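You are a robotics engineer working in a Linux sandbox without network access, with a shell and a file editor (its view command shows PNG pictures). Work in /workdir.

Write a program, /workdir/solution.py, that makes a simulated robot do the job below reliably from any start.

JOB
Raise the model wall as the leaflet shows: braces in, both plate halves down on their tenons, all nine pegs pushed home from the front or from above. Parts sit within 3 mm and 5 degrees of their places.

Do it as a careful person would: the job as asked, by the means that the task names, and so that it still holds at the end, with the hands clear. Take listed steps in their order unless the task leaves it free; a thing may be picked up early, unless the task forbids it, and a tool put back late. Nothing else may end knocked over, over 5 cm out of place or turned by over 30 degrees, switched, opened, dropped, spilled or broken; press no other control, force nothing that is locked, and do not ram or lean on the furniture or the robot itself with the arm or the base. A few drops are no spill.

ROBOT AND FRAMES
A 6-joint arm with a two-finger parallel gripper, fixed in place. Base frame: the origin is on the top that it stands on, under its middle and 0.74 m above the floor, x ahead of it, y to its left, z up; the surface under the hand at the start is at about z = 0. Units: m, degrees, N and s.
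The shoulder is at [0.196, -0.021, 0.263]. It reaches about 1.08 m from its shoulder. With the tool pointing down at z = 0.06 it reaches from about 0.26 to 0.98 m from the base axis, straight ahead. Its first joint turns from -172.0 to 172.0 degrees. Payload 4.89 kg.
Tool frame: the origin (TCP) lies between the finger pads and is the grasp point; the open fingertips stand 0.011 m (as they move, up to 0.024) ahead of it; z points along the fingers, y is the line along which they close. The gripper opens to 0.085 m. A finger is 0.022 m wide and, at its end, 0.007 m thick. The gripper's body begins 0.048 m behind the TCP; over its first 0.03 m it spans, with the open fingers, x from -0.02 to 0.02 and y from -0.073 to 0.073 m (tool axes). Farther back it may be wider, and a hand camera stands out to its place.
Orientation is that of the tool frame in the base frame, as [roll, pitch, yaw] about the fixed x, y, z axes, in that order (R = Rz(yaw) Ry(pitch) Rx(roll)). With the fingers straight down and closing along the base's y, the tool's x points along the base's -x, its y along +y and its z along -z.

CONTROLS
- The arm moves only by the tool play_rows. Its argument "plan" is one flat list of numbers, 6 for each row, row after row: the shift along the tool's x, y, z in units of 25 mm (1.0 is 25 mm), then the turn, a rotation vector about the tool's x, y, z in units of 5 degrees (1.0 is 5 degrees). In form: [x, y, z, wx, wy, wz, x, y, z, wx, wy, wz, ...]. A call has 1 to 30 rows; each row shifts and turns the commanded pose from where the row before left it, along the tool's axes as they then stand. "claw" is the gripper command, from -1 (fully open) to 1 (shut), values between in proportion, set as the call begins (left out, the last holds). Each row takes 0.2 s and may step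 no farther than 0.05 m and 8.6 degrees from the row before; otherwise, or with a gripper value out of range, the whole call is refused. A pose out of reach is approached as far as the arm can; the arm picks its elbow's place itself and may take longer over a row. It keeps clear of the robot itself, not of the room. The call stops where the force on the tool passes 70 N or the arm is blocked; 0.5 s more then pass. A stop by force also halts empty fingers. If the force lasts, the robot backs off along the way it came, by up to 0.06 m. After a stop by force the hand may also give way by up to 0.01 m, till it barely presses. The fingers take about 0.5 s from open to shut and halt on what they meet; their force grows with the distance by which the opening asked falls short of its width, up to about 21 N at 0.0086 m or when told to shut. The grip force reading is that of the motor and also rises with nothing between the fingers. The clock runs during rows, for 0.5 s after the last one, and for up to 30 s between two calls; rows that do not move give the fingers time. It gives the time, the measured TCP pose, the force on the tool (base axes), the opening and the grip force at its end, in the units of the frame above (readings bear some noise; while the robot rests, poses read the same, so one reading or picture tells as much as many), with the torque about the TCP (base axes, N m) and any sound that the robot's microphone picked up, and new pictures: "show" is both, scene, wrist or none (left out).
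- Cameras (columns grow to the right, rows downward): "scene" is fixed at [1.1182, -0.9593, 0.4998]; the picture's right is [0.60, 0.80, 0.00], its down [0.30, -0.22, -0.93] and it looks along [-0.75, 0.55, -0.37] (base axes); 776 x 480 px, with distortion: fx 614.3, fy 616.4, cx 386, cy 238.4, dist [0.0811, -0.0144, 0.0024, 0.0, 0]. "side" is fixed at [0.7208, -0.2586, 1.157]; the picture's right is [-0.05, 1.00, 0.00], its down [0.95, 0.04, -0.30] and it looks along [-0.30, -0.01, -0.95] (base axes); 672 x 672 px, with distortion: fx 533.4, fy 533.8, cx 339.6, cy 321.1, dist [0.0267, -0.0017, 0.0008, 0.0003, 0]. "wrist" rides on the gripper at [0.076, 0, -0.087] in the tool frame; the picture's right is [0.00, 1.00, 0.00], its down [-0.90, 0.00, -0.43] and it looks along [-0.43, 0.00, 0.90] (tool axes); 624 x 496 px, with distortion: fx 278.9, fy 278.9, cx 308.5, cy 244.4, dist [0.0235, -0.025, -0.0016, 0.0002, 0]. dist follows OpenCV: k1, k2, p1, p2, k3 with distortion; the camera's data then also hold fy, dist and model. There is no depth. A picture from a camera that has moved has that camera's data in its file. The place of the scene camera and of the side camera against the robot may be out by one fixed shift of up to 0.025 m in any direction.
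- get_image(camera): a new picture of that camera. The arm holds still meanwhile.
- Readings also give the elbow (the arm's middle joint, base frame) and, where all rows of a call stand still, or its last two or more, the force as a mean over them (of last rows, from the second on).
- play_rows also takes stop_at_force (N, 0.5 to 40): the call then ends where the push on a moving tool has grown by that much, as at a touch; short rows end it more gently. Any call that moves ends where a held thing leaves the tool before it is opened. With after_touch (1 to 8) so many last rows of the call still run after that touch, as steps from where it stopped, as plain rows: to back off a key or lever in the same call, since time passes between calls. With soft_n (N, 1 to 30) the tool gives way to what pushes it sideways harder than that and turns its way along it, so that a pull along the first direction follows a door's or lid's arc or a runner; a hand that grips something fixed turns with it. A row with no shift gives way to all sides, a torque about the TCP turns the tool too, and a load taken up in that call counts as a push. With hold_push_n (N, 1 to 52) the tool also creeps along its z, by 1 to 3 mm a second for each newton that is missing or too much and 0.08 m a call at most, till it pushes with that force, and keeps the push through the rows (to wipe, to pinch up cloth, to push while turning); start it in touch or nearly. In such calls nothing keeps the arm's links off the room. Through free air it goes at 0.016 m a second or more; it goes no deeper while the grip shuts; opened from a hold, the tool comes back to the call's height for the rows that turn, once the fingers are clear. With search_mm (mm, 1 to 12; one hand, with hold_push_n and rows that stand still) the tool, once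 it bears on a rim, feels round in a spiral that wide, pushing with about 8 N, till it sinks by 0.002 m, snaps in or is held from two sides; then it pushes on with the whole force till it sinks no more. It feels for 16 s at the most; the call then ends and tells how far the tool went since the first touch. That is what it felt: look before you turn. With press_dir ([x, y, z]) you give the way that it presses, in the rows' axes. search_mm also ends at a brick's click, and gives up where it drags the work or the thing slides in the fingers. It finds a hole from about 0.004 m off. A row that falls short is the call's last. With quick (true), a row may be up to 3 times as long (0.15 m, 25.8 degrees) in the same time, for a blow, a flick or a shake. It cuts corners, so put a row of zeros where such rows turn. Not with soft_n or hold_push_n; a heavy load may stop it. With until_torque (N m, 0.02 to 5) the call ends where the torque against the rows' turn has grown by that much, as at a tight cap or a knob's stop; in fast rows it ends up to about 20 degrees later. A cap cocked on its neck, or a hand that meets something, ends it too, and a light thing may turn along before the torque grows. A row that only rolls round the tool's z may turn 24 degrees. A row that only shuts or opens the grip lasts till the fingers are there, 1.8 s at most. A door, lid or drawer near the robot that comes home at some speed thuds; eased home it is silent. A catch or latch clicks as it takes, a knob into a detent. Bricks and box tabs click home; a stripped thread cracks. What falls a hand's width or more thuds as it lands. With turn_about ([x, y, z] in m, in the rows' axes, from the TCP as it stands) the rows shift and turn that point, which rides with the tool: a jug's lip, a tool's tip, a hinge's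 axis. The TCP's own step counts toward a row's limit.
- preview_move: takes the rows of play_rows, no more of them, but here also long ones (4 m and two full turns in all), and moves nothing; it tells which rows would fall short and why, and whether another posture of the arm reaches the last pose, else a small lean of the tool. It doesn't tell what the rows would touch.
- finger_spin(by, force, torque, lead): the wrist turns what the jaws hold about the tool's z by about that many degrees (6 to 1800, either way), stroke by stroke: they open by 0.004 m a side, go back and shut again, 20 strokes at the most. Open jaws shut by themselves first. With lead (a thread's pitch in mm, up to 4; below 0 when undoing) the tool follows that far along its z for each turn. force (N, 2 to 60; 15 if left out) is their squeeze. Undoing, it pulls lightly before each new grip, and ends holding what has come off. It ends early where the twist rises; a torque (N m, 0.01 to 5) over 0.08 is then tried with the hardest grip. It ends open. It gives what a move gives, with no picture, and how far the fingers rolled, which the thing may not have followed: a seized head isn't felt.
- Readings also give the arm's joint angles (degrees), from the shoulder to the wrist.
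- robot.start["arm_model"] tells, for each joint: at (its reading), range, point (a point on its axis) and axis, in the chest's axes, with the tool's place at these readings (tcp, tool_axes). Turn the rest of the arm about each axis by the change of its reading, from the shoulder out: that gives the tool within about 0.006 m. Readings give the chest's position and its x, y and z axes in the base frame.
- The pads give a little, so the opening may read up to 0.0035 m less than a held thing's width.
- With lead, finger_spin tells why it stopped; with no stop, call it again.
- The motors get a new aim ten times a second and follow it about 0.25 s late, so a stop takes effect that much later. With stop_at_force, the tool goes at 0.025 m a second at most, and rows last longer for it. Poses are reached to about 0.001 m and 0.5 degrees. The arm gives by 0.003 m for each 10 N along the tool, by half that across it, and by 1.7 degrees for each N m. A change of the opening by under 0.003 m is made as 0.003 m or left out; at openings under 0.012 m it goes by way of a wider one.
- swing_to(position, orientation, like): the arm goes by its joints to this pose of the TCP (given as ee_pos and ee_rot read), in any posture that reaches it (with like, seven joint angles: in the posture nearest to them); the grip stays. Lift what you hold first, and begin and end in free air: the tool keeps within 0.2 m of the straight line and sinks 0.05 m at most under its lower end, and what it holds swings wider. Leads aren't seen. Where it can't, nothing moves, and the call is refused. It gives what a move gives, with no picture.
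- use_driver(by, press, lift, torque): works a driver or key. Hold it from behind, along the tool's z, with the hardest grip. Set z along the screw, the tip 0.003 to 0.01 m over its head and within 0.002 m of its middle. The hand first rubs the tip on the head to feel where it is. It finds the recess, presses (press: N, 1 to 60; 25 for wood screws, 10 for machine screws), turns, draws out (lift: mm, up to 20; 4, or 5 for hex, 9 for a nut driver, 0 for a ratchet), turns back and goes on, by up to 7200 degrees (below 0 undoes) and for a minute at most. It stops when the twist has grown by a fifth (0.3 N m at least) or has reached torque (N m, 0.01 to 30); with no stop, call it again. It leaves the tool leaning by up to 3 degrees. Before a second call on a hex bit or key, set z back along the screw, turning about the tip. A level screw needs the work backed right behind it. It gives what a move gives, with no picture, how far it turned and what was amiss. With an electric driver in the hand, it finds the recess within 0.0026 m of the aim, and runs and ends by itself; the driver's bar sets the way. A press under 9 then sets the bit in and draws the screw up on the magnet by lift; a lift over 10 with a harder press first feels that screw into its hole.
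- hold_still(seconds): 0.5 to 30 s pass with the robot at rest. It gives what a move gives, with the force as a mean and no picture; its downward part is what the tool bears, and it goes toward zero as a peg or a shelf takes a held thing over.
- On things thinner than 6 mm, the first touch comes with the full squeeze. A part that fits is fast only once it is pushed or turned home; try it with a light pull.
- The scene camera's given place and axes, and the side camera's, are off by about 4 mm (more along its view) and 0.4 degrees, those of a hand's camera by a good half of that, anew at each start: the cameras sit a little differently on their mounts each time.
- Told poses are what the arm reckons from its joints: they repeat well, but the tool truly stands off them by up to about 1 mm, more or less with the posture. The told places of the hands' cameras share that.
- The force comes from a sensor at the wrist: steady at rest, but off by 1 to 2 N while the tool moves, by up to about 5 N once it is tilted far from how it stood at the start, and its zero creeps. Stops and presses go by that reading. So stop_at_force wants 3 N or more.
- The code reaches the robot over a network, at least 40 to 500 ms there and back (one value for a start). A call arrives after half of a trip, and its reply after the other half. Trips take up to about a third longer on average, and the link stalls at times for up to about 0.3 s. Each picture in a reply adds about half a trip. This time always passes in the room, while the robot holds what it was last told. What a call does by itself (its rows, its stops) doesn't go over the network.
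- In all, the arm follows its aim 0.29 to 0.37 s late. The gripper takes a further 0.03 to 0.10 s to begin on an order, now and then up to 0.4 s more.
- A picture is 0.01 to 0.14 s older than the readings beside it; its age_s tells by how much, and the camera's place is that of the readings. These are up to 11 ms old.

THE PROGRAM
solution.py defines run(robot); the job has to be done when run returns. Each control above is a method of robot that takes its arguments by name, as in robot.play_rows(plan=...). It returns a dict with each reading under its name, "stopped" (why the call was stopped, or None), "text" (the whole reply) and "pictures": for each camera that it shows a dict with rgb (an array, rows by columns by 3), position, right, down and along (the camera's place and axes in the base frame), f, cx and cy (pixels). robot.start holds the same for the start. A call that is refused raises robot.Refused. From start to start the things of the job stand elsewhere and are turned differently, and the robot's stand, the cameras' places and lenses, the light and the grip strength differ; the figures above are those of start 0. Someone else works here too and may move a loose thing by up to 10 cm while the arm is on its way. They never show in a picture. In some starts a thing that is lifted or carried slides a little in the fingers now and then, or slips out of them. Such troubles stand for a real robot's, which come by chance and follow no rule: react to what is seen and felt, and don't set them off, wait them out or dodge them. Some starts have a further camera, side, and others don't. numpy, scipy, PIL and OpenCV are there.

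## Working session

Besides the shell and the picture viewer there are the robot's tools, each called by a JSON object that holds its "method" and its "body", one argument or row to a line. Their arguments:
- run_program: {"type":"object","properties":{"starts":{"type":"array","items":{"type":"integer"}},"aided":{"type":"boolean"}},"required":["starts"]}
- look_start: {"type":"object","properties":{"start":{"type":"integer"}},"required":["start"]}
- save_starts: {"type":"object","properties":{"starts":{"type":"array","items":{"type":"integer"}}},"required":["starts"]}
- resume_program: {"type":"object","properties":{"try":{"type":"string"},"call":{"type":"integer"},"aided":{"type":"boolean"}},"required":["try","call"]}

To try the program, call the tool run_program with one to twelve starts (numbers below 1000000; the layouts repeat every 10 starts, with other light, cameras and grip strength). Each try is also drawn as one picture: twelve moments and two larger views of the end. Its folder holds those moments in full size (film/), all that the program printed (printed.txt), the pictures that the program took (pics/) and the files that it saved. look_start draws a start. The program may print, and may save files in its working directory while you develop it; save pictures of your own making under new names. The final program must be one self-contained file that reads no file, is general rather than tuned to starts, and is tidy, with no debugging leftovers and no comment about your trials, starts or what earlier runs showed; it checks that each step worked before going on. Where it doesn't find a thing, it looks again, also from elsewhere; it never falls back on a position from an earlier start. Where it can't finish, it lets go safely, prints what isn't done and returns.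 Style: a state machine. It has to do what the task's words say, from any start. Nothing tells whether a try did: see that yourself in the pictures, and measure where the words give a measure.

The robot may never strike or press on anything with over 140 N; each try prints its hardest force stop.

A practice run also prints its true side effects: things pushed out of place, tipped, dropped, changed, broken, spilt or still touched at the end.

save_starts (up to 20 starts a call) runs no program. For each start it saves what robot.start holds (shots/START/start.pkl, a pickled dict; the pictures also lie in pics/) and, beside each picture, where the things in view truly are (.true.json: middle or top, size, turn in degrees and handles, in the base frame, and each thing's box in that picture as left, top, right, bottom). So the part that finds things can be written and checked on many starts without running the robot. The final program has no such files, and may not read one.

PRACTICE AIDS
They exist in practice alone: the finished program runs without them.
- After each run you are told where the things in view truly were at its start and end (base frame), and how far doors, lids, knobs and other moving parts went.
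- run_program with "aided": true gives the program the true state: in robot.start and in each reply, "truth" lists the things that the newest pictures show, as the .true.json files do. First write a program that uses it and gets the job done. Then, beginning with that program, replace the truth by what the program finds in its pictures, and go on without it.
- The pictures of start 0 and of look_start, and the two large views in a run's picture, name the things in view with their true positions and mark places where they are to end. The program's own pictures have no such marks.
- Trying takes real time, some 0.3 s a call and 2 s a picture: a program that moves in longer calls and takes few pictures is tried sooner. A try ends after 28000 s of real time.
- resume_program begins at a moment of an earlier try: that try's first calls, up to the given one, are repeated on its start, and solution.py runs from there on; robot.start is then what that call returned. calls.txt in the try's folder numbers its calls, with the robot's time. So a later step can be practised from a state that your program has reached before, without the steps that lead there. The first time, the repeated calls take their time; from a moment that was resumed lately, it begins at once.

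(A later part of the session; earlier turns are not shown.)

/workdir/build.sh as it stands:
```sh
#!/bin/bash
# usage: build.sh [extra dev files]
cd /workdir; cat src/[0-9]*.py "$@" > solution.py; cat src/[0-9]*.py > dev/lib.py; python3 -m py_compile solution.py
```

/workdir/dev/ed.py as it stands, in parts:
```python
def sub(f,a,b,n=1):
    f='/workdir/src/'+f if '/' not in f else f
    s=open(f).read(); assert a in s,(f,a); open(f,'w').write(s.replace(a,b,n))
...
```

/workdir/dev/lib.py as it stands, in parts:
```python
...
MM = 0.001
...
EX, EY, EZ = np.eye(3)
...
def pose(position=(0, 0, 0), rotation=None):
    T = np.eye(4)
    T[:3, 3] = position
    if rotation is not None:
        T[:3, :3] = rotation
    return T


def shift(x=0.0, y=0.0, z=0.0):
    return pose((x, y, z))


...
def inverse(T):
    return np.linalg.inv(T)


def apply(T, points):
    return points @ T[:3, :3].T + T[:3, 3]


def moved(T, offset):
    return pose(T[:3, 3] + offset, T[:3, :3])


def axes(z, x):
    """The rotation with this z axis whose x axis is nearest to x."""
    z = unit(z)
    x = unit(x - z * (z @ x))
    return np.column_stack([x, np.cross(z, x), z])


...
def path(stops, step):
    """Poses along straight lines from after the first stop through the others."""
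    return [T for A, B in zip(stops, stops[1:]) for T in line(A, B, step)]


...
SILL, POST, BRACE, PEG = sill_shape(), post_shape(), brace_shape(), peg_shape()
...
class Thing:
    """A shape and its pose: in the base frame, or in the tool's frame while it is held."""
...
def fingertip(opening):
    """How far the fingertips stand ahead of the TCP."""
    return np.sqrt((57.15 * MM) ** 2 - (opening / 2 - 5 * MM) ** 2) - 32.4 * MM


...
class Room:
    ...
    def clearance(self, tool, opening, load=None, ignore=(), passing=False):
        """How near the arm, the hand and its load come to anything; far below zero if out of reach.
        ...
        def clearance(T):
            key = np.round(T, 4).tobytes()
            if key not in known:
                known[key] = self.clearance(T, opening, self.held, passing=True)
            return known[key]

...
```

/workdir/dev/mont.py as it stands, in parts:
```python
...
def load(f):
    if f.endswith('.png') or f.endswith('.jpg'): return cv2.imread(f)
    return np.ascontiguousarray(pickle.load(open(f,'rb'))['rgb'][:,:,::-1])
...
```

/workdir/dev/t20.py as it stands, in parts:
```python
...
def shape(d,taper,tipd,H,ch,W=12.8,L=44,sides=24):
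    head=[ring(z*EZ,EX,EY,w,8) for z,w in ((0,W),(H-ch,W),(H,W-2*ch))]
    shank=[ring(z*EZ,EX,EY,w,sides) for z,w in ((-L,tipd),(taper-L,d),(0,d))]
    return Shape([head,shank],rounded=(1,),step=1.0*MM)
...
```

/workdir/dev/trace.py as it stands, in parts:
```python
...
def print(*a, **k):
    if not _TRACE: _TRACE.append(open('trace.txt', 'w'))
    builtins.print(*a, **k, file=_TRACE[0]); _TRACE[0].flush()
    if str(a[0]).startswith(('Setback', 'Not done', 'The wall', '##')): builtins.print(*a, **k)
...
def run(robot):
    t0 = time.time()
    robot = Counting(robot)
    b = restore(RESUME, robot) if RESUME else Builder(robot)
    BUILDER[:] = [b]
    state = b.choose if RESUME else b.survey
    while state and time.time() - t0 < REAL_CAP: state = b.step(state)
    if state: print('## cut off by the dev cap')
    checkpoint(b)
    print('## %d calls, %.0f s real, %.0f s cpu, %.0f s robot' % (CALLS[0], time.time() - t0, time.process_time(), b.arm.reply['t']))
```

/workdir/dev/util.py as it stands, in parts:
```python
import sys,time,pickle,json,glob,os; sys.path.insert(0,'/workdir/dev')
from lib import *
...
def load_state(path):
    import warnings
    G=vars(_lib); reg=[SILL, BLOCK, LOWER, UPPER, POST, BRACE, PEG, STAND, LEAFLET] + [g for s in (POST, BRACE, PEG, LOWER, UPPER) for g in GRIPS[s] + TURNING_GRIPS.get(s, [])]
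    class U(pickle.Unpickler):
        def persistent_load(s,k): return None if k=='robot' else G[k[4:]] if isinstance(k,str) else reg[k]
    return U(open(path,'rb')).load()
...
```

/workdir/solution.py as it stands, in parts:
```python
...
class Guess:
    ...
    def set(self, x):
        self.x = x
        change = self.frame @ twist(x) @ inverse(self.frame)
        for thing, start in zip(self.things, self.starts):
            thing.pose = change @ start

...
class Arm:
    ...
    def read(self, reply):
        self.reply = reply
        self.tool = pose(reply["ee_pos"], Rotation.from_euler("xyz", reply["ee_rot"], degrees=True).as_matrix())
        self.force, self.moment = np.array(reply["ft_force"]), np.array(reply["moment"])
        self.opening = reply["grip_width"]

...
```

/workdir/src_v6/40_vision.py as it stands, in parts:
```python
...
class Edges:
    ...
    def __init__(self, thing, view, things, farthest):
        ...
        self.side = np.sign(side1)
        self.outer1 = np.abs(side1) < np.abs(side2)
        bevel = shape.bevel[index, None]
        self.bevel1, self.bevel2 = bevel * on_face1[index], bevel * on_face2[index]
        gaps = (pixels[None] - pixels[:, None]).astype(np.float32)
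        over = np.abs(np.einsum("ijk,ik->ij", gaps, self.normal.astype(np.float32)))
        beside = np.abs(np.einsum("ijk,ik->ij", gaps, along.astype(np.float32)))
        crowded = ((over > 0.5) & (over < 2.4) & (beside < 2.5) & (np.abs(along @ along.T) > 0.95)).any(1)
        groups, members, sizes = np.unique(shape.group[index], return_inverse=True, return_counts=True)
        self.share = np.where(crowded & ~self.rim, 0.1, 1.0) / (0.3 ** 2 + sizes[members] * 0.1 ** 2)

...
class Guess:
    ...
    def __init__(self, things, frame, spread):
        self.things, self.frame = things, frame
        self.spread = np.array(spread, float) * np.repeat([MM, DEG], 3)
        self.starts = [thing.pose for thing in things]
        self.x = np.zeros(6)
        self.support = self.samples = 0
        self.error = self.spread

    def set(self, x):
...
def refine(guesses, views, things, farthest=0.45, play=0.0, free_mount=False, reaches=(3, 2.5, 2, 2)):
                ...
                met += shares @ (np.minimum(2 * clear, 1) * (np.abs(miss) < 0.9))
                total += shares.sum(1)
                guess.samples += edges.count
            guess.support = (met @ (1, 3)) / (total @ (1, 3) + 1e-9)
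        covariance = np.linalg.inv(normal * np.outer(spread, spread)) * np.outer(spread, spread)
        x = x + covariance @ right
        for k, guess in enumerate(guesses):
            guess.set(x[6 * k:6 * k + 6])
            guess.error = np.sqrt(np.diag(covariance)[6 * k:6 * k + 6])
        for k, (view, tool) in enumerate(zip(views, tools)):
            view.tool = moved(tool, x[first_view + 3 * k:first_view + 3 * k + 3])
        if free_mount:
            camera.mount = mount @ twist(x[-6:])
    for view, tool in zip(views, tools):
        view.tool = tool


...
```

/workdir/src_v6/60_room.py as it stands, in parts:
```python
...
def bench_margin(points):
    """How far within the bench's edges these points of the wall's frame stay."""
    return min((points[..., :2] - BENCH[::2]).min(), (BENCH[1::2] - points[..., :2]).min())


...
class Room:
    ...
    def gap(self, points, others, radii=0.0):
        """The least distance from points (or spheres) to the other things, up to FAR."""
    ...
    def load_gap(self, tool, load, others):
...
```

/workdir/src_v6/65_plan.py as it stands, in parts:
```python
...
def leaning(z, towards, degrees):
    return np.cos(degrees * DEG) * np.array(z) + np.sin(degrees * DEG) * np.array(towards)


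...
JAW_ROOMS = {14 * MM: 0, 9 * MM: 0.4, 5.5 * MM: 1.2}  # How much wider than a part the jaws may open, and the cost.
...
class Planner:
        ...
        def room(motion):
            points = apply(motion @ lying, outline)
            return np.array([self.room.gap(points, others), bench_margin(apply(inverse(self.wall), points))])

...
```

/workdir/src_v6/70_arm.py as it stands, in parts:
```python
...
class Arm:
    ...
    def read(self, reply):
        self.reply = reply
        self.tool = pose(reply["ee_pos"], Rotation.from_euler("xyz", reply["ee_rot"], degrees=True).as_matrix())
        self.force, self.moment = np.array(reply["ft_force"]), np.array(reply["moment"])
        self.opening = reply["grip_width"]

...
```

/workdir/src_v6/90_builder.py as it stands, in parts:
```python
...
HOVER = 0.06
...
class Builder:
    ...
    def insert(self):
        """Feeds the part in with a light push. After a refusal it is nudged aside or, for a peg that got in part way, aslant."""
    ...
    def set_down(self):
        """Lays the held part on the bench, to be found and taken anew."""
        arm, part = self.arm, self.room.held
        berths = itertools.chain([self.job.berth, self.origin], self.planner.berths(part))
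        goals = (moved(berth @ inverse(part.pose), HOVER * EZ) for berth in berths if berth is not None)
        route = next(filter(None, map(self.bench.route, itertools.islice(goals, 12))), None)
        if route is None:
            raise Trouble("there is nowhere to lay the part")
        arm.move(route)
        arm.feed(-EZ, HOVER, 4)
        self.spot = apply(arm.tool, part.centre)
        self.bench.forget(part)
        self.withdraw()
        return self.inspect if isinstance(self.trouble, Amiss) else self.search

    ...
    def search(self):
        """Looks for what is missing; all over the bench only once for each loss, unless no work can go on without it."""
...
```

```bash
cd /workdir; python3 - <<'EOF'
import sys; sys.path.insert(0,'/workdir/dev')
from ed import *
sub('90_builder.py','''        goals = (moved(berth @ inverse(part.pose), HOVER * EZ) for berth in berths if berth is not None)
''','''        tools = (berth @ inverse(part.pose) for berth in berths if berth is not None)
        goals = (moved(tool, HOVER * EZ) for tool in tools if self.room.clearance(tool, arm.opening + min(JAW_ROOMS)) > 0)
''')
sub('/workdir/dev/trace.py',"""    print('## %d calls,""","""    print('##', [l for l in b.arm.reply['text'].split('\\n') if 'hardest' in l])
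    print('## %d calls,""")
EOF
./build.sh; cd dev; export OMP_NUM_THREADS=1 OPENBLAS_NUM_THREADS=1; cat > t68.py <<'EOF'
from util import *
import re
for run in ['036_start101','036_start104','036_start105','036_start107','034_start75']:
    last=None
    for f in sorted(glob.glob(f'/workdir/runs/{run}/state*.pkl')):
        b=load_state(f); m=re.search(r'hardest.*',b.arm.reply['text']); m=m and m.group(0)
        if m!=last: print(run,f[-8:],m); last=m
EOF
python3 t68.py; sed -n 38,118p ../src/65_plan.py
```

```text
036_start101 0396.pkl hardest press of base, trunk or arm so far: 45 N
    braces, draws = [], {}
    for number, (k, side) in enumerate(((0, 1), (1, -1), (1, 1), (2, -1)), 1):
        centre = np.array([POSTS_X[k] + side * (POST_WIDTH + BRACE_RUN) / 2, 0, shoulder - BRACE_RUN / 2]) * MM
        seat = pose(centre, axes(side * EY, side * EX + EZ))
        braces.append(Place(f"brace {number}", BRACE, seat, -side * EX, 18.8, [(POSTS_X[k], 0, shoulder - BRACE_RUN)], [posts[k]]))
        draws[POSTS_X[k] + side * (POST_WIDTH // 2 + BRACE_RUN)] = unit(side * EX - EZ)
    lower = Place("the lower plate half", LOWER, shift(z=shoulder * MM), -EZ, 21, [(x, 0, shoulder) for x in LOWER_HOLES_X],
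                  [posts[0], braces[0], braces[1], posts[1]])
    upper = Place("the upper plate half", UPPER, shift(z=shoulder * MM), -EZ, 24, [(x, 0, shoulder) for x in UPPER_HOLES_X],
                  [braces[2], braces[3], posts[2]])
    holes = [(upper, (s * LAP_PEG_X, 0, PLATE_HEIGHT), EZ) for s in (-1, 1)]
    holes += [(plate, (x, -HALF_DEPTH, PEG_HOLE_Z), -EY) for plate, row in ((lower, LOWER_HOLES_X), (upper, UPPER_HOLES_X)) for x in row]
    pegs = []
    for number, (plate, mouth, out) in enumerate(holes, 1):
        mouth = mouth + shoulder * EZ
        pegs.append(Place(f"peg {number}", PEG, pose(mouth * MM, axes(out, EX)), -out, PEG_SHANK, [mouth - PEG_SHANK * out],
                          [plate], draws.get(mouth[0], np.zeros(3))))
    return [posts, braces, [lower], [upper], pegs[:2], pegs[2:]]


class Grip:
    """The tool's pose in a part's frame, the width held, and how much less it is liked than the best.

    With a roll, the hand leans sideways to take the part, which then turns to lie flat on the pads.
    """

    def __init__(self, centre, z, x, depth, width, cost, roll=0):
        self.width, self.cost = width * MM, cost
        middle, back = pose(np.array(centre) * MM, axes(z, x)), shift(z=depth * MM - fingertip(self.width))
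        self.pose, self.taking = middle @ back, middle @ turn(EX, roll) @ back


def leaning(z, towards, degrees):
    return np.cos(degrees * DEG) * np.array(z) + np.sin(degrees * DEG) * np.array(towards)


def post_grips():
    for side, lean, height in itertools.product((EX, -EX, EY, -EY), (45, 37, 53, 30, 60, 22), (70, 55, 90, 110)):
        # No deeper than keeps the post's edge off the fingers' links.
        depth = min(10, 45 - (20 if side[0] else 22) / np.cos(lean * DEG) - 13 * np.tan(lean * DEG))
        yield Grip((0, 0, height), leaning(-side, -EZ, lean), -EZ, depth, 44 if side[0] else 40,
                   abs(lean - 42) / 15 + abs(height - 70) / 15 + max(0, -depth) / 12)


def brace_grips():
    for face, end, along, roll in itertools.product((1, -1), (1, -1), (0, 6, -6, 12, -12), (0, 7, -7, 14, -14)):
        yield Grip((along, 0, 0), -face * EZ, end * EX, 6.5 - abs(roll) * 0.28, 21, abs(along) / 12 + abs(roll) / 5, roll)


def plate_grips(balance):
    for end, offset, lean in itertools.product((1, -1), (0, -12, 12, -25, 25), (0, 15, -15, 30, -30)):
        # Only the lap shows the camera how far a plate has slid along.
        blind = end * balance > 0 or end * lean < 0
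        yield Grip((balance + offset, 0, PLATE_HEIGHT), leaning(-EZ, EX, lean), end * EX, 30, 44, abs(offset) / 8 + abs(lean) / 30 + 3 * blind)


def peg_grips():
    """Along the peg for one that stands, and across its head for one that lies."""
    for angle in range(0, 360, 45):
        side = leaning(EX, EY, angle)
        for lean, cost in ((0, 0), (-12, 0.3), (-24, 1), (-33, 2), (12, 2), (24, 4)):
            yield Grip((0, 0, 10), leaning(-EZ, side, lean), side, 6.5 - abs(lean) / 9, 13, cost)
        for lean, roll in itertools.product((-90, -105, -75, -60, 90, 105, 75, 60), (0, 8, -8, 15, -15)):
            along, across = np.cos(lean * DEG), abs(np.sin(lean * DEG))
            depth = (5 - 11 * abs(along + 0.085) - 0.26 * abs(roll)) / across
            yield Grip((0, 0, 10 - 10 * along), leaning(-EZ, side, lean), leaning(side, EZ, lean), depth, 13,
                       5 + (lean > 0) + abs(roll) / 8 + abs(along), roll)


def stray_peg_grips():
    """By the shank or by both ends, for a peg whose head lies too close to something."""
    for angle, end in itertools.product(range(0, 360, 45), (1, -1)):
        side = leaning(EX, EY, angle)
        for lean in (0, 15, -15, 30, -30):
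            yield Grip((0, 0, -20), leaning(side, EZ, lean - 5), end * EZ, 3 - abs(lean) / 5.2, 6.6, 7 + abs(lean) / 15)
        for aside, lean in itertools.product((0, 6, -6), (0, 15, -15)):
            across = np.cross(EZ, side)
            yield Grip(aside * across - 13 * EZ, leaning(side, across, lean), end * across, 1.5 - abs(lean) / 5, 62, 8 + abs(aside) / 6 + abs(lean) / 10)


def turning_grips(shape, length, sides):
```

```bash
cd /workdir; ./build.sh; python3 - <<'EOF'
import ast,re,collections
src=open('solution.py').read(); tree=ast.parse(src)
loads=collections.Counter(); stores=set()
for n in ast.walk(tree):
    if isinstance(n,ast.Name): (loads.update([n.id]) if isinstance(n.ctx,ast.Load) else stores.add(n.id))
    elif isinstance(n,ast.Attribute): (loads.update([n.attr]) if isinstance(n.ctx,ast.Load) else stores.add(n.attr))
    elif isinstance(n,(ast.FunctionDef,ast.ClassDef)): stores.add(n.name)
    elif isinstance(n,ast.arg): stores.add(n.arg)
    elif isinstance(n,ast.alias): stores.add(n.asname or n.name)
print('unused:',sorted(s for s in stores if not loads[s]))
for f in ast.walk(tree):
    if isinstance(f,ast.FunctionDef):
        l={n.id for n in ast.walk(f) if isinstance(n,ast.Name) and isinstance(n.ctx,ast.Load)}
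        s={n.id for n in ast.walk(f) if isinstance(n,ast.Name) and isinstance(n.ctx,ast.Store)}|{a.arg for a in f.args.args}
        u=[x for x in s-l if x not in('_','self')]
        if u: print(f.name,u)
print(len(src.split('\n')),'lines; longest',max(map(len,src.split('\n'))), sum(len(l)>140 for l in src.split('\n')))
print([l.strip() for l in src.split('\n') if re.search(r'print\(|open\(|pickle|truth|start \d|trial|TODO',l)])
EOF
head -c 1200 solution.py; ls src; cat src/20_shapes.py | sed -n 1,196p | grep -E "#|\"\"\"" | cut -c1-170; cat src/30_hand.py | grep -E "#|\"\"\"" | cut -c1-170
```

```text
unused: ['_', 'error', 'groups', 'moment']
__init__ ['groups']
2279 lines; longest 153 8
['"""The same, but closer to the truth beyond edges and corners."""', 'print(f"Setback in {state.__name__}: {trouble}")', 'print("Not done: " + ", ".join(undone) if undone else "The wall is raised and pegged.")']
import collections
import contextlib
import itertools

import cv2
import numpy as np
from scipy.optimize import linprog
from scipy.spatial import ConvexHull
from scipy.spatial.transform import Rotation

MM = 0.001
DEG = np.pi / 180
EX, EY, EZ = np.eye(3)


# ---------------------------------------------------------------- poses

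def unit(v):
    v = np.asarray(v, float)
    return v / (np.linalg.norm(v, axis=-1, keepdims=True) + 1e-12)


def pose(position=(0, 0, 0), rotation=None):
    T = np.eye(4)
    T[:3, 3] = position
    if rotation is not None:
        T[:3, :3] = rotation
    return T


def shift(x=0.0, y=0.0, z=0.0):
    return pose((x, y, z))


def spin(rotvec):
    return cv2.Rodrigues(np.asarray(rotvec, float).reshape(3, 1))[0]


def turn(axis, degrees):
    return pose(rotation=spin(np.asarray(axis) * degrees * DEG))


def about(point, axis, degrees):
    """A turn about a line through a point."""
    return pose(point) @ turn(unit(axis), degrees) @ pose(-point)


def twist(x):
    return pose(x[:3], spin(x[3:]))


def rotvec(T):
    return Rotation.from_matrix(T[:3, :3]).as_rotvec()


def inverse(T):
    return np.linalg.inv(T)


def apply(T, points):
    return point10_geometry.py
20_shapes.py
30_hand.py
40_vision.py
45_finder.py
50_kinematics.py
60_room.py
65_plan.py
70_arm.py
80_bench.py
90_builder.py
# ---------------------------------------------------------------- the kit's shapes
# The wall's frame: x to the right as seen from the front, y to the back, z up,
# with the origin on the bench under the middle post. Drawings are in mm.
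    """Convex solids, each a stack of sections, and the rims of the holes in their faces.
    """
        """How far points lie outside the shape, at least (below zero inside)."""
        """The same, but closer to the truth beyond edges and corners."""
        """Which of the points can't be seen from the eye (all in the shape's frame)."""
    """x runs along the brace, y points to its long side and z goes through its holes."""
    """z runs from the tip to the head; the origin is under the head."""
    """A shape and its pose: in the base frame, or in the tool's frame while it is held."""
        """How high the thing's top is over these points of the bench; zero beside it."""
# ---------------------------------------------------------------- the hand's shape (tool frame)
    """How far the fingertips stand ahead of the TCP."""
    """Convex pieces (mm) that enclose the gripper; the two pads come first."""
    """Points all over the gripper and its camera."""
```

```bash
cd /workdir; python3 - <<'EOF'
import sys; sys.path.insert(0,'/workdir/dev')
from ed import *
sub('40_vision.py','groups, members, sizes =','_, members, sizes =')
sub('40_vision.py','        self.error = self.spread\n','')
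sub('40_vision.py','            guess.error = np.sqrt(np.diag(covariance)[6 * k:6 * k + 6])\n','')
sub('70_arm.py','self.force, self.moment = np.array(reply["ft_force"]), np.array(reply["moment"])\n        self.opening = reply["grip_width"]','self.force, self.opening = np.array(reply["ft_force"]), reply["grip_width"]')
sub('10_geometry.py','import collections\n','''"""Raises the model wall as its leaflet shows: posts, braces, lower plate half, upper plate half, lap pegs, front pegs.

Everything is found and measured with the hand's camera, by fitting the edges of the kit's shapes to its pictures.
The state machine that does the job is the class Builder, at the end.
"""

import collections
''')
EOF
awk 'length>140{print FILENAME": "FNR": "$0}' src/*.py; sed -n 118,130p src/65_plan.py; grep -n "\.error\|\.moment" dev/*.py | grep -v lib
```

```text
src/60_room.py: 97:         others = [o for o in others if np.linalg.norm(o.centre - apply(T, load.shape.centre)) < o.shape.radius + load.shape.radius + self.FAR]
src/65_plan.py: 91:         yield Grip((balance + offset, 0, PLATE_HEIGHT), leaning(-EZ, EX, lean), end * EX, 30, 44, abs(offset) / 8 + abs(lean) / 30 + 3 * blind)
src/65_plan.py: 115:             yield Grip(aside * across - 13 * EZ, leaning(side, across, lean), end * across, 1.5 - abs(lean) / 5, 62, 8 + abs(aside) / 6 + abs(lean) / 10)
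src/65_plan.py: 120:     for (side, depth, width), end, lean, along in itertools.product(sides, (1, -1), (0, 20, -20), (0, 25, -25)[:1 if shape is BRACE else 3]):
src/65_plan.py: 191:         return all(self.room.load_gap(shift(z=up * MM), Thing(part.shape, part.pose, held=True), others) > -1.5 * MM for up in (8, 20, 40, 60))
src/65_plan.py: 255:             if bench_margin(apply(rest, part.shape.corners)) > 0.03 and self.room.gap(apply(self.wall @ rest, part.shape.outline), others) > 0.03:
src/65_plan.py: 334:             tool = pose(contact, axes(leaning(-EZ, leaning(way, across, bearing), lean), leaning(way, across, roll))) @ shift(z=-fingertip(0))
src/70_arm.py: 50:             stopped = self.reply["stopped"] or next((words for words in ("out of reach", "leant on something") if words in self.reply["text"]), None)
def turning_grips(shape, length, sides):
    """Grips that only serve to lay a part down anew: for each side that it may lie on, the depth and the width."""
    for (side, depth, width), end, lean, along in itertools.product(sides, (1, -1), (0, 20, -20), (0, 25, -25)[:1 if shape is BRACE else 3]):
        yield Grip(MIDDLES[shape] + along * length, leaning(side, length, lean), end * length, depth, width, (abs(lean) + abs(along)) / 15)


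BALANCE = {LOWER: -119, UPPER: 128}
MIDDLES = {POST: 70 * EZ, BRACE: 0 * EZ, PEG: 4 * EZ, **{plate: x * EX + 24 * EZ for plate, x in BALANCE.items()}}
GRIPS = {POST: list(post_grips()), BRACE: list(brace_grips()), PEG: list(peg_grips()),
         **{plate: list(plate_grips(x)) for plate, x in BALANCE.items()}}
TURNING_GRIPS = {POST: list(turning_grips(POST, EZ, [(EX, 0, 44), (-EX, 0, 44), (EY, 0, 40), (-EY, 0, 40)])),
                 BRACE: list(turning_grips(BRACE, EX, [(EY, -4, 18), (-EY, -4, 18)])), PEG: list(stray_peg_grips()),
                 **{plate: list(turning_grips(plate, EX, [(EY, 0, 48), (-EY, 0, 48), (EZ, -2, 44)])) for plate in PLATES}}
dev/ex7.py:69:    f0 = arm.force; m0 = arm.moment; print(' at entry', state()[:3], r1(rotvec(arm.tool @ inverse(goal)) / DEG))
dev/ex7.py:75:        if abs(f - last) > 2: print('   ', state(), R.T @ (arm.moment - m0), s or ''); last = f
dev/probe.py:17:        f0, m0 = arm.force, arm.moment
dev/probe.py:20:            if np.linalg.norm(arm.moment - m0) > 0.12: break
dev/probe.py:23:        builtins.print(dx, dz, 'Y', r1((inverse(W) @ b.room.held.at(arm.tool))[:3, 3] / MM), 'F', r1(arm.force - f0), 'M', np.round(arm.moment - m0, 2), 'q', r1(q / DEG)[:2], 'model gap', r1(spacing(pts, L[0]) / MM), r1(spacing(pts, L[1]) / MM))
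dev/t2.py:18:for g in gs: print(g.x/np.repeat([MM,DEG],3),round(g.support,2),g.samples,g.error/np.repeat([MM,DEG],3))
```

```bash
cd /workdir; python3 - <<'EOF'
import sys; sys.path.insert(0,'/workdir/dev')
from ed import *
sub('60_room.py','''        others = [o for o in others if np.linalg.norm(o.centre - apply(T, load.shape.centre)) < o.shape.radius + load.shape.radius + self.FAR]
''','''        centre, reach = apply(T, load.shape.centre), load.shape.radius + self.FAR
        others = [o for o in others if np.linalg.norm(o.centre - centre) < o.shape.radius + reach]
''')
f='65_plan.py'
sub(f,'end * EX, 30, 44, abs(offset) / 8','end * EX, 30, 44,\n                   abs(offset) / 8')
sub(f,'1.5 - abs(lean) / 5, 62, 8 +','1.5 - abs(lean) / 5, 62,\n                       8 +')
sub(f,'''    for (side, depth, width), end, lean, along in itertools.product(sides, (1, -1), (0, 20, -20), (0, 25, -25)[:1 if shape is BRACE else 3]):
''','''    offsets = (0,) if shape is BRACE else (0, 25, -25)
    for (side, depth, width), end, lean, along in itertools.product(sides, (1, -1), (0, 20, -20), offsets):
''')
sub(f,'''        return all(self.room.load_gap(shift(z=up * MM), Thing(part.shape, part.pose, held=True), others) > -1.5 * MM for up in (8, 20, 40, 60))
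''','''        load = Thing(part.shape, part.pose, held=True)
        return all(self.room.load_gap(shift(z=up * MM), load, others) > -1.5 * MM for up in (8, 20, 40, 60))
''')
sub(f,'''            if bench_margin(apply(rest, part.shape.corners)) > 0.03 and self.room.gap(apply(self.wall @ rest, part.shape.outline), others) > 0.03:
''','''            on_bench = bench_margin(apply(rest, part.shape.corners)) > 0.03
            if on_bench and self.room.gap(apply(self.wall @ rest, part.shape.outline), others) > 0.03:
''')
sub(f,'''            tool = pose(contact, axes(leaning(-EZ, leaning(way, across, bearing), lean), leaning(way, across, roll))) @ shift(z=-fingertip(0))
''','''            pointing = leaning(-EZ, leaning(way, across, bearing), lean)
            tool = pose(contact, axes(pointing, leaning(way, across, roll))) @ shift(z=-fingertip(0))
''')
sub('70_arm.py','''            stopped = self.reply["stopped"] or next((words for words in ("out of reach", "leant on something") if words in self.reply["text"]), None)
''','''            warnings = (words for words in ("out of reach", "leant on something") if words in self.reply["text"])
            stopped = self.reply["stopped"] or next(warnings, None)
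''')
EOF
dev/mk.sh ""; cp -r src src_v7
```

```text
(no output)
```

{"method": "run_program", "body": {
  "starts": [107,211,228,219,251,235]
}}

```text
start 107: the program ran to its end; ended at 1416 s after 811 calls; force stops 0; side effects: none; picture: runs/041_start107/film.png
truly, at the start (base frame, m): model post middle [0.523, -0.41, 0.02], turned 91.0 degrees; model post middle [0.442, -0.391, 0.02], turned 98.0 degrees; model post middle [0.542, -0.195, 0.02], turned 86.0 degrees; knee brace middle [0.43, -0.219, 0.009], turned 137.0 degrees; knee brace middle [0.457, -0.075, 0.009], turned 79.0 degrees; knee brace middle [0.533, 0.003, 0.009], turned 84.0 degrees; knee brace middle [0.462, 0.172, 0.009], turned 120.0 degrees; lower plate half middle [0.353, -0.587, 0.024], turned -6.0 degrees; upper plate half middle [0.406, -0.74, 0.024], turned 178.0 degrees; headed peg middle [0.297, 0.126, 0.037], turned 95.0 degrees; headed peg middle [0.257, 0.122, 0.037], turned 95.0 degrees; headed peg middle [0.217, 0.119, 0.037], turned 95.0 degrees; headed peg middle [0.293, 0.166, 0.037], turned 95.0 degrees; headed peg middle [0.253, 0.162, 0.037], turned 95.0 degrees; headed peg middle [0.214, 0.159, 0.037], turned 95.0 degrees; headed peg middle [0.29, 0.205, 0.037], turned 95.0 degrees
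truly, at the end (base frame, m): model post middle [0.32, -0.26, 0.114], turned 90.0 degrees; model post middle [0.32, -0.025, 0.114], turned 90.0 degrees; model post middle [0.32, -0.475, 0.114], turned -90.0 degrees; knee brace middle [0.32, -0.072, 0.161], turned -90.0 degrees; knee brace middle [0.319, -0.213, 0.161], turned -90.0 degrees; knee brace middle [0.32, -0.428, 0.161], turned -90.0 degrees; knee brace middle [0.32, -0.307, 0.161], turned -90.0 degrees; lower plate half middle [0.319, -0.359, 0.212], turned 90.0 degrees; upper plate half middle [0.32, -0.152, 0.212], turned 90.0 degrees; headed peg middle [0.329, -0.395, 0.198], turned -90.0 degrees; headed peg middle [0.329, -0.18, 0.198], turned -90.0 degrees; headed peg middle [0.329, -0.025, 0.198], turned -90.0 degrees; headed peg middle [0.32, -0.227, 0.223], turned 36.0 degrees; headed peg middle [0.329, -0.341, 0.198], turned 100.0 degrees; headed peg middle [0.329, -0.106, 0.198], turned -90.0 degrees; headed peg middle [0.32, -0.294, 0.223], turned 1.0 degrees
The wall is raised and pegged.
## []
## 811 calls, 2316 s real, 83 s cpu, 1416 s robot

start 211: the program ran to its end; ended at 1545 s after 938 calls; force stops 0; side effects: none; picture: runs/041_start211/film.png
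truly, at the start (base frame, m): model post middle [0.527, -0.424, 0.02], turned 91.0 degrees; model post middle [0.439, -0.399, 0.02], turned 83.0 degrees; model post middle [0.544, -0.187, 0.02], turned 86.0 degrees; knee brace middle [0.422, -0.207, 0.009], turned 101.0 degrees; knee brace middle [0.433, -0.062, 0.009], turned 116.0 degrees; knee brace middle [0.539, 0.041, 0.009], turned 80.0 degrees; knee brace middle [0.428, 0.138, 0.009], turned 97.0 degrees; lower plate half middle [0.323, -0.602, 0.024], turned 171.0 degrees; upper plate half middle [0.394, -0.71, 0.024], turned 178.0 degrees; headed peg middle [0.31, 0.12, 0.037], turned 65.0 degrees; headed peg middle [0.274, 0.137, 0.037], turned 65.0 degrees; headed peg middle [0.237, 0.154, 0.037], turned 65.0 degrees; headed peg middle [0.327, 0.156, 0.037], turned 65.0 degrees; headed peg middle [0.29, 0.173, 0.037], turned 65.0 degrees; headed peg middle [0.254, 0.19, 0.037], turned 65.0 degrees; headed peg middle [0.344, 0.192, 0.037], turned 65.0 degrees
truly, at the end (base frame, m): model post middle [0.32, -0.025, 0.114], turned 90.0 degrees; model post middle [0.32, -0.26, 0.114], turned 90.0 degrees; model post middle [0.32, -0.475, 0.114], turned -90.0 degrees; knee brace middle [0.319, -0.307, 0.161], turned -90.0 degrees; knee brace middle [0.319, -0.213, 0.161], turned -90.0 degrees; knee brace middle [0.319, -0.428, 0.161], turned -89.0 degrees; knee brace middle [0.32, -0.072, 0.161], turned -90.0 degrees; lower plate half middle [0.319, -0.358, 0.212], turned 90.0 degrees; upper plate half middle [0.319, -0.151, 0.212], turned 90.0 degrees; headed peg middle [0.329, -0.179, 0.198], turned -108.0 degrees; headed peg middle [0.329, -0.105, 0.198], turned -90.0 degrees; headed peg middle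 [0.329, -0.025, 0.198], turned 90.0 degrees; headed peg middle [0.329, -0.394, 0.198], turned 87.0 degrees; headed peg middle [0.328, -0.34, 0.198], turned -90.0 degrees; headed peg middle [0.328, -0.26, 0.198], turned -90.0 degrees; headed peg middle [0.319, -0.293, 0.223], turned -89.0 degrees
The wall is raised and pegged.
## []
## 938 calls, 2520 s real, 94 s cpu, 1545 s robot

start 228: the program ran to its end; ended at 1516 s after 855 calls; force stops 0; side effects: none; picture: runs/041_start228/film.png
truly, at the start (base frame, m): model post middle [0.66, 0.082, 0.02], turned 123.0 degrees; model post middle [0.598, 0.007, 0.02], turned 129.0 degrees; model post middle [0.505, 0.237, 0.02], turned 150.0 degrees; knee brace middle [0.436, 0.148, 0.009], turned 129.0 degrees; knee brace middle [0.318, 0.259, 0.009], turned 131.0 degrees; knee brace middle [0.352, 0.377, 0.009], turned 151.0 degrees; knee brace middle [0.188, 0.444, 0.009], turned 132.0 degrees; lower plate half middle [0.712, -0.098, 0.024], turned -132.0 degrees; upper plate half middle [0.777, -0.229, 0.024], turned -150.0 degrees; headed peg middle [0.166, 0.34, 0.037], turned 127.0 degrees; headed peg middle [0.134, 0.317, 0.037], turned 127.0 degrees; headed peg middle [0.102, 0.293, 0.037], turned 127.0 degrees; headed peg middle [0.142, 0.372, 0.037], turned 127.0 degrees; headed peg middle [0.11, 0.349, 0.037], turned 127.0 degrees; headed peg middle [0.078, 0.325, 0.037], turned 127.0 degrees; headed peg middle [0.118, 0.405, 0.037], turned 127.0 degrees
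truly, at the end (base frame, m): model post middle [0.562, -0.11, 0.114], turned -45.0 degrees; model post middle [0.41, 0.042, 0.114], turned -45.0 degrees; model post middle [0.244, 0.208, 0.114], turned 135.0 degrees; knee brace middle [0.376, 0.076, 0.161], turned -45.0 degrees; knee brace middle [0.443, 0.009, 0.161], turned -45.0 degrees; knee brace middle [0.277, 0.176, 0.161], turned 135.0 degrees; knee brace middle [0.528, -0.076, 0.161], turned -45.0 degrees; lower plate half middle [0.479, -0.027, 0.212], turned 135.0 degrees; upper plate half middle [0.333, 0.119, 0.212], turned 135.0 degrees; headed peg middle [0.473, -0.008, 0.198], turned 135.0 degrees; headed peg middle [0.307, 0.159, 0.198], turned 135.0 degrees; headed peg middle [0.25, 0.216, 0.198], turned 136.0 degrees; headed peg middle [0.511, -0.046, 0.198], turned 135.0 degrees; headed peg middle [0.416, 0.048, 0.198], turned 53.0 degrees; headed peg middle [0.36, 0.107, 0.198], turned 135.0 degrees; headed peg middle [0.434, 0.019, 0.223], turned -135.0 degrees
Setback in carry: the part slipped out of the fingers
##   [brace 1] call 120, 9 s and 449 mm into the state, tool [-143  -68  191]
The wall is raised and pegged.
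## []
## 855 calls, 2422 s real, 98 s cpu, 1515 s robot

start 219: the program ran to its end; ended at 1804 s after 1004 calls; force stops 0; side effects: none; picture: runs/041_start219/film.png
truly, at the start (base frame, m): model post middle [0.531, -0.414, 0.02], turned 79.0 degrees; model post middle [0.442, -0.469, 0.02], turned 90.0 degrees; model post middle [0.528, -0.18, 0.02], turned 90.0 degrees; knee brace middle [0.442, -0.227, 0.009], turned 119.0 degrees; knee brace middle [0.408, -0.034, 0.009], turned 94.0 degrees; knee brace middle [0.549, 0.002, 0.009], turned 106.0 degrees; knee brace middle [0.441, 0.164, 0.009], turned 89.0 degrees; lower plate half middle [0.344, -0.615, 0.024], turned 179.0 degrees; upper plate half middle [0.332, -0.736, 0.024], turned -23.0 degrees; headed peg middle [0.33, 0.104, 0.037], turned 85.0 degrees; headed peg middle [0.29, 0.107, 0.037], turned 85.0 degrees; headed peg middle [0.25, 0.11, 0.037], turned 85.0 degrees; headed peg middle [0.333, 0.144, 0.037], turned 85.0 degrees; headed peg middle [0.294, 0.147, 0.037], turned 85.0 degrees; headed peg middle [0.254, 0.15, 0.037], turned 85.0 degrees; headed peg middle [0.337, 0.184, 0.037], turned 85.0 degrees
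truly, at the end (base frame, m): model post middle [0.32, -0.025, 0.114], turned 90.0 degrees; model post middle [0.32, -0.26, 0.114], turned 90.0 degrees; model post middle [0.32, -0.475, 0.114], turned -90.0 degrees; knee brace middle [0.319, -0.213, 0.161], turned -89.0 degrees; knee brace middle [0.319, -0.072, 0.161], turned -91.0 degrees; knee brace middle [0.319, -0.428, 0.161], turned -90.0 degrees; knee brace middle [0.319, -0.307, 0.161], turned -90.0 degrees; lower plate half middle [0.319, -0.358, 0.212], turned 90.0 degrees; upper plate half middle [0.319, -0.151, 0.212], turned 90.0 degrees; headed peg middle [0.329, -0.394, 0.198], turned -90.0 degrees; headed peg middle [0.328, -0.179, 0.198], turned -90.0 degrees; headed peg middle [0.328, -0.025, 0.198], turned -90.0 degrees; headed peg middle [0.319, -0.225, 0.223], turned 179.0 degrees; headed peg middle [0.328, -0.34, 0.198], turned -90.0 degrees; headed peg middle [0.329, -0.105, 0.198], turned -90.0 degrees; headed peg middle [0.319, -0.293, 0.223], turned -151.0 degrees
Setback in insert: the upper plate half doesn't go in
##   [the upper plate half] call 454, 13 s and 11 mm into the state, tool [118  -3 244]
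The wall is raised and pegged.
## []
## 1004 calls, 2806 s real, 99 s cpu, 1804 s robot

start 251: the program ran to its end; ended at 1449 s after 881 calls; force stops 0; side effects: none; picture: runs/041_start251/film.png
truly, at the start (base frame, m): model post middle [0.527, -0.424, 0.02], turned 91.0 degrees; model post middle [0.439, -0.399, 0.02], turned 83.0 degrees; model post middle [0.544, -0.187, 0.02], turned 86.0 degrees; knee brace middle [0.422, -0.207, 0.009], turned 101.0 degrees; knee brace middle [0.433, -0.062, 0.009], turned 116.0 degrees; knee brace middle [0.539, 0.041, 0.009], turned 80.0 degrees; knee brace middle [0.428, 0.138, 0.009], turned 97.0 degrees; lower plate half middle [0.323, -0.602, 0.024], turned 171.0 degrees; upper plate half middle [0.394, -0.71, 0.024], turned 178.0 degrees; headed peg middle [0.31, 0.12, 0.037], turned 65.0 degrees; headed peg middle [0.274, 0.137, 0.037], turned 65.0 degrees; headed peg middle [0.237, 0.154, 0.037], turned 65.0 degrees; headed peg middle [0.327, 0.156, 0.037], turned 65.0 degrees; headed peg middle [0.29, 0.173, 0.037], turned 65.0 degrees; headed peg middle [0.254, 0.19, 0.037], turned 65.0 degrees; headed peg middle [0.344, 0.192, 0.037], turned 65.0 degrees
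truly, at the end (base frame, m): model post middle [0.32, -0.26, 0.114], turned 90.0 degrees; model post middle [0.32, -0.025, 0.114], turned -90.0 degrees; model post middle [0.32, -0.475, 0.114], turned -90.0 degrees; knee brace middle [0.319, -0.307, 0.161], turned -90.0 degrees; knee brace middle [0.319, -0.213, 0.161], turned -90.0 degrees; knee brace middle [0.319, -0.428, 0.161], turned -90.0 degrees; knee brace middle [0.319, -0.072, 0.161], turned -91.0 degrees; lower plate half middle [0.319, -0.359, 0.212], turned 90.0 degrees; upper plate half middle [0.319, -0.152, 0.212], turned 90.0 degrees; headed peg middle [0.329, -0.18, 0.198], turned -90.0 degrees; headed peg middle [0.329, -0.106, 0.198], turned -84.0 degrees; headed peg middle [0.328, -0.025, 0.198], turned 90.0 degrees; headed peg middle [0.329, -0.395, 0.198], turned -90.0 degrees; headed peg middle [0.328, -0.341, 0.198], turned -90.0 degrees; headed peg middle [0.328, -0.26, 0.198], turned -90.0 degrees; headed peg middle [0.319, -0.294, 0.223], turned 31.0 degrees
Setback in lift: the part slipped out of the fingers
##   [the right post] call 27, 2 s and 43 mm into the state, tool [-150 -206   76]
Setback in approach: the part has been moved
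##   [the upper plate half] call 315, 9 s and 634 mm into the state, tool [-449  -55   99]
The wall is raised and pegged.
## []
## 881 calls, 2358 s real, 107 s cpu, 1449 s robot

start 235: the program ran to its end; ended at 1510 s after 771 calls; force stops 0; side effects: none; picture: runs/041_start235/film.png
truly, at the start (base frame, m): model post middle [0.609, 0.162, 0.02], turned 134.0 degrees; model post middle [0.546, 0.054, 0.02], turned 121.0 degrees; model post middle [0.456, 0.326, 0.02], turned 132.0 degrees; knee brace middle [0.437, 0.221, 0.009], turned -54.0 degrees; knee brace middle [0.323, 0.322, 0.009], turned 127.0 degrees; knee brace middle [0.313, 0.477, 0.009], turned 145.0 degrees; knee brace middle [0.143, 0.457, 0.009], turned 150.0 degrees; lower plate half middle [0.606, -0.138, 0.024], turned -134.0 degrees; upper plate half middle [0.699, -0.221, 0.024], turned 52.0 degrees; headed peg middle [0.083, 0.339, 0.037], turned 146.0 degrees; headed peg middle [0.06, 0.306, 0.037], turned 146.0 degrees; headed peg middle [0.038, 0.272, 0.037], turned 146.0 degrees; headed peg middle [0.05, 0.361, 0.037], turned 146.0 degrees; headed peg middle [0.027, 0.328, 0.037], turned 146.0 degrees; headed peg middle [0.005, 0.295, 0.037], turned 146.0 degrees; headed peg middle [0.016, 0.384, 0.037], turned 146.0 degrees
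truly, at the end (base frame, m): model post middle [0.173, 0.279, 0.114], turned -45.0 degrees; model post middle [0.339, 0.113, 0.114], turned -45.0 degrees; model post middle [0.491, -0.039, 0.114], turned -45.0 degrees; knee brace middle [0.306, 0.146, 0.161], turned -45.0 degrees; knee brace middle [0.207, 0.246, 0.161], turned -45.0 degrees; knee brace middle [0.458, -0.006, 0.161], turned -45.0 degrees; knee brace middle [0.372, 0.079, 0.161], turned -45.0 degrees; lower plate half middle [0.409, 0.043, 0.212], turned 135.0 degrees; upper plate half middle [0.263, 0.189, 0.212], turned 135.0 degrees; headed peg middle [0.441, 0.024, 0.198], turned 121.0 degrees; headed peg middle [0.289, 0.176, 0.198], turned -45.0 degrees; headed peg middle [0.18, 0.286, 0.198], turned -45.0 degrees; headed peg middle [0.315, 0.137, 0.223], turned -135.0 degrees; headed peg middle [0.403, 0.063, 0.198], turned -38.0 degrees; headed peg middle [0.237, 0.228, 0.198], turned -41.0 degrees; headed peg middle [0.363, 0.089, 0.223], turned -106.0 degrees
The wall is raised and pegged.
## []
## 771 calls, 2490 s real, 106 s cpu, 1510 s robot
```

```bash
cd /workdir; awk '/^sight_tenons \[the upper/{f=1} f{print} /^square/{if(f)exit}' runs/041_start219/trace.txt | grep -vE "fit (wall|upper held)" | cut -c1-170 | head -120
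```

```text
sight_tenons [the upper plate half] call 270 t 537
    fit brace v[61, 62] [-0.4  0.7 -0.3  1.4 -0.  -0.2] s0.76 n489 [-0.4 -0.2 -0.3  1.4  0.  -0.2]
    fit brace v[61, 62] [-1.  -1.   0.7  1.4  0.  -0.6] s0.76 n509 [-1.  -1.1  0.7  1.4  0.  -0.6]
    fit post v[61, 62] [-0.3 -0.1  0.2 -0.   0.1  0.3] s0.82 n668 [-0.2 -0.1  0.2  0.   0.1  0.3]
choose [the upper plate half] call 274 t 543
    job brace 4 [ 183   -2  158  -90  -44 -177] cost 0.5  0s
approach [brace 4] call 274 t 543
    fit post v[63] [ 0.7 -0.2  0.1  0.2 -0.4  0.7] s0.78 n296 [ 0.5 -0.2  0.1  0.2 -0.4  0.7]
    fit brace v[63] [ 0.3  0.7 -0.6 -1.4 -0.2  0.7] s0.74 n191 [ 0.1  0.2 -0.4 -1.4 -0.2  0.7]
    lacking 1.6
grasp [brace 4] call 277 t 551
    width 21.7
draw_out [brace 4] call 279 t 557
    fit brace held v[64] [ 0.3  0.3  0.  -0.7 -0.1 -0.2] s0.86 n198 
    lacking 0.8
carry [brace 4] call 282 t 563
    fit brace held v[65] [ 0.   0.1  0.2 -0.4  0.  -0. ] s0.88 n198 
    fit post v[65] [ 0.1 -0.3  0.2  0.3 -0.4  0.3] s0.93 n204 [-0.1 -0.4  0.2  0.3 -0.4  0.3]
present [brace 4] call 284 t 565
    fit brace held v[66] [ 0.  -0.1 -0.1 -0.1 -0.1  0.2] s0.80 n197 
    fit post v[65, 66] [ 0.3 -0.3  0.3  0.2 -0.5 -0.8] s0.92 n312 [ 0.1 -0.4  0.3  0.2 -0.5 -0.8]
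insert [brace 4] call 285 t 569
    feed 28.7 | 15.5:-1,1,-1 25.7:-2,0,1 26.6:-9,0,4
    fit brace held v[67] [-0.1  0.1  0.6 -0.2  0.3  0.2] s0.82 n143 
    lacking -3.6
release [brace 4] call 298 t 586
    lacking -3.6
check [brace 4] call 302 t 592
    fit post v[68] [ 0.5 -0.1  0.2  0.2 -0.4  0.4] s0.94 n278 [ 0.3 -0.2  0.2  0.2 -0.4  0.4]
    fit brace v[68] [-0.9  0.1  0.5  0.2 -1.2  0.2] s0.71 n232 [-1.9 -0.7 -0.2  0.2 -1.2  0.2]
    lacking 0.9
choose [brace 4] call 302 t 592
    job the upper plate half [-434   89    0    0    0 -113] cost 0.2  0s
sight_tenons [the upper plate half] call 302 t 592
    fit brace v[69, 70] [-0.2  0.  -0.5  0.3 -0.1  0.2] s0.76 n479 [-0.2  0.  -0.5  0.3 -0.1  0.2]
    fit brace v[69, 70] [ 0.3  0.6 -0.5 -0.3 -0.1  0.6] s0.70 n510 [ 0.2  0.2 -0.6 -0.3 -0.1  0.6]
    fit post v[69, 70] [ 0.5 -0.1 -0.3 -0.  -0.1 -0.1] s0.80 n639 [ 0.4 -0.1 -0.3  0.  -0.1 -0.1]
approach [the upper plate half] call 306 t 599
    fit upper v[71] [-1.7 -1.9 -0.   0.   0.   0.5] s0.62 n283 
grasp [the upper plate half] call 309 t 608
    width 44.1
lift [the upper plate half] call 311 t 614
carry [the upper plate half] call 313 t 618
present [the upper plate half] call 315 t 624
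insert [the upper plate half] call 316 t 630
    feed 33.2 | 6.1:-1,0,5 10.5:-2,0,7 10.7:-4,2,13
    lacking 18.1
back_out [the upper plate half] call 326 t 642
    lacking 14.2
insert [the upper plate half] call 327 t 645
    feed 33.6 | 8.4:-1,0,6 10.4:-2,0,7 10.6:-3,0,13
    lacking 18.6
back_out [the upper plate half] call 335 t 655
    lacking 14.4
insert [the upper plate half] call 336 t 658
    feed 33.2 | 8.0:-1,1,6 8.3:-3,2,13
    lacking 19.5
back_out [the upper plate half] call 343 t 666
    lacking 15.8
insert [the upper plate half] call 344 t 669
    feed 33.1 | 7.6:0,0,2 8.0:-1,0,6 8.4:-2,1,12
    lacking 19.2
back_out [the upper plate half] call 351 t 678
    lacking 15.5
insert [the upper plate half] call 352 t 680
    feed 33.3 | 8.1:-2,0,5 8.1:-4,1,11
    lacking 18.4
back_out [the upper plate half] call 361 t 692
    lacking 14.2
insert [the upper plate half] call 362 t 695
    feed 33.3 | 8.1:0,0,6 8.5:-2,1,12
    lacking 19.4
back_out [the upper plate half] call 371 t 706
    lacking 15.9
insert [the upper plate half] call 372 t 709
    feed 33.5 | 8.4:0,0,6 8.9:-1,0,10
    lacking 19.9
back_out [the upper plate half] call 385 t 726
    lacking 16.8
insert [the upper plate half] call 386 t 728
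    feed 32.9 | 8.0:-1,-1,6 8.2:-2,0,10
    lacking 18.8
back_out [the upper plate half] call 397 t 743
    lacking 15.3
insert [the upper plate half] call 398 t 745
    feed 33.4 | 8.6:-1,0,4 9.1:-2,1,10
    lacking 18.6
back_out [the upper plate half] call 407 t 757
    lacking 15.8
insert [the upper plate half] call 408 t 759
    feed 32.5 | 7.2:0,1,1 8.0:-1,1,5 8.1:-3,2,12
    lacking 19.4
back_out [the upper plate half] call 417 t 771
    lacking 15.9
insert [the upper plate half] call 418 t 773
    feed 34.0 | 8.4:-1,1,4 8.8:-3,0,11
    lacking 21.2
back_out [the upper plate half] call 425 t 782
    lacking 16.7
insert [the upper plate half] call 426 t 784
    feed 33.8 | 9.0:-1,0,4 9.3:-2,-1,11
    lacking 19.2
back_out [the upper plate half] call 433 t 793
    lacking 16.3
insert [the upper plate half] call 434 t 796
    feed 33.1 | 8.7:-2,0,4 8.8:-4,1,10
    lacking 18.3
back_out [the upper plate half] call 443 t 807
    lacking 14.6
insert [the upper plate half] call 444 t 810
    feed 33.4 | 9.4:0,1,3 10.4:0,1,7 11.0:-2,1,12
Setback in insert: the upper plate half doesn't go in
##   [the upper plate half] call 454, 13 s and 11 mm into the state, tool [118  -3 244]
    lacking 19.7
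recover [the upper plate half] call 454 t 823
set_down [the upper plate half] call 456 t 831
    feed 60.0 | 45.0:0,0,2 58.0:1,1,6
search [the upper plate half] call 485 t 874
    find upper v[103] ['[-470   10    1    0    1 -113] s0.97'] others [87.4 79.  70.3 65.5] 3s
    find upper v[104, 105] ['[-470    9    0    0    0 -113] s0.99'] others [70.7 69.8 66.  64.7] 4s
```

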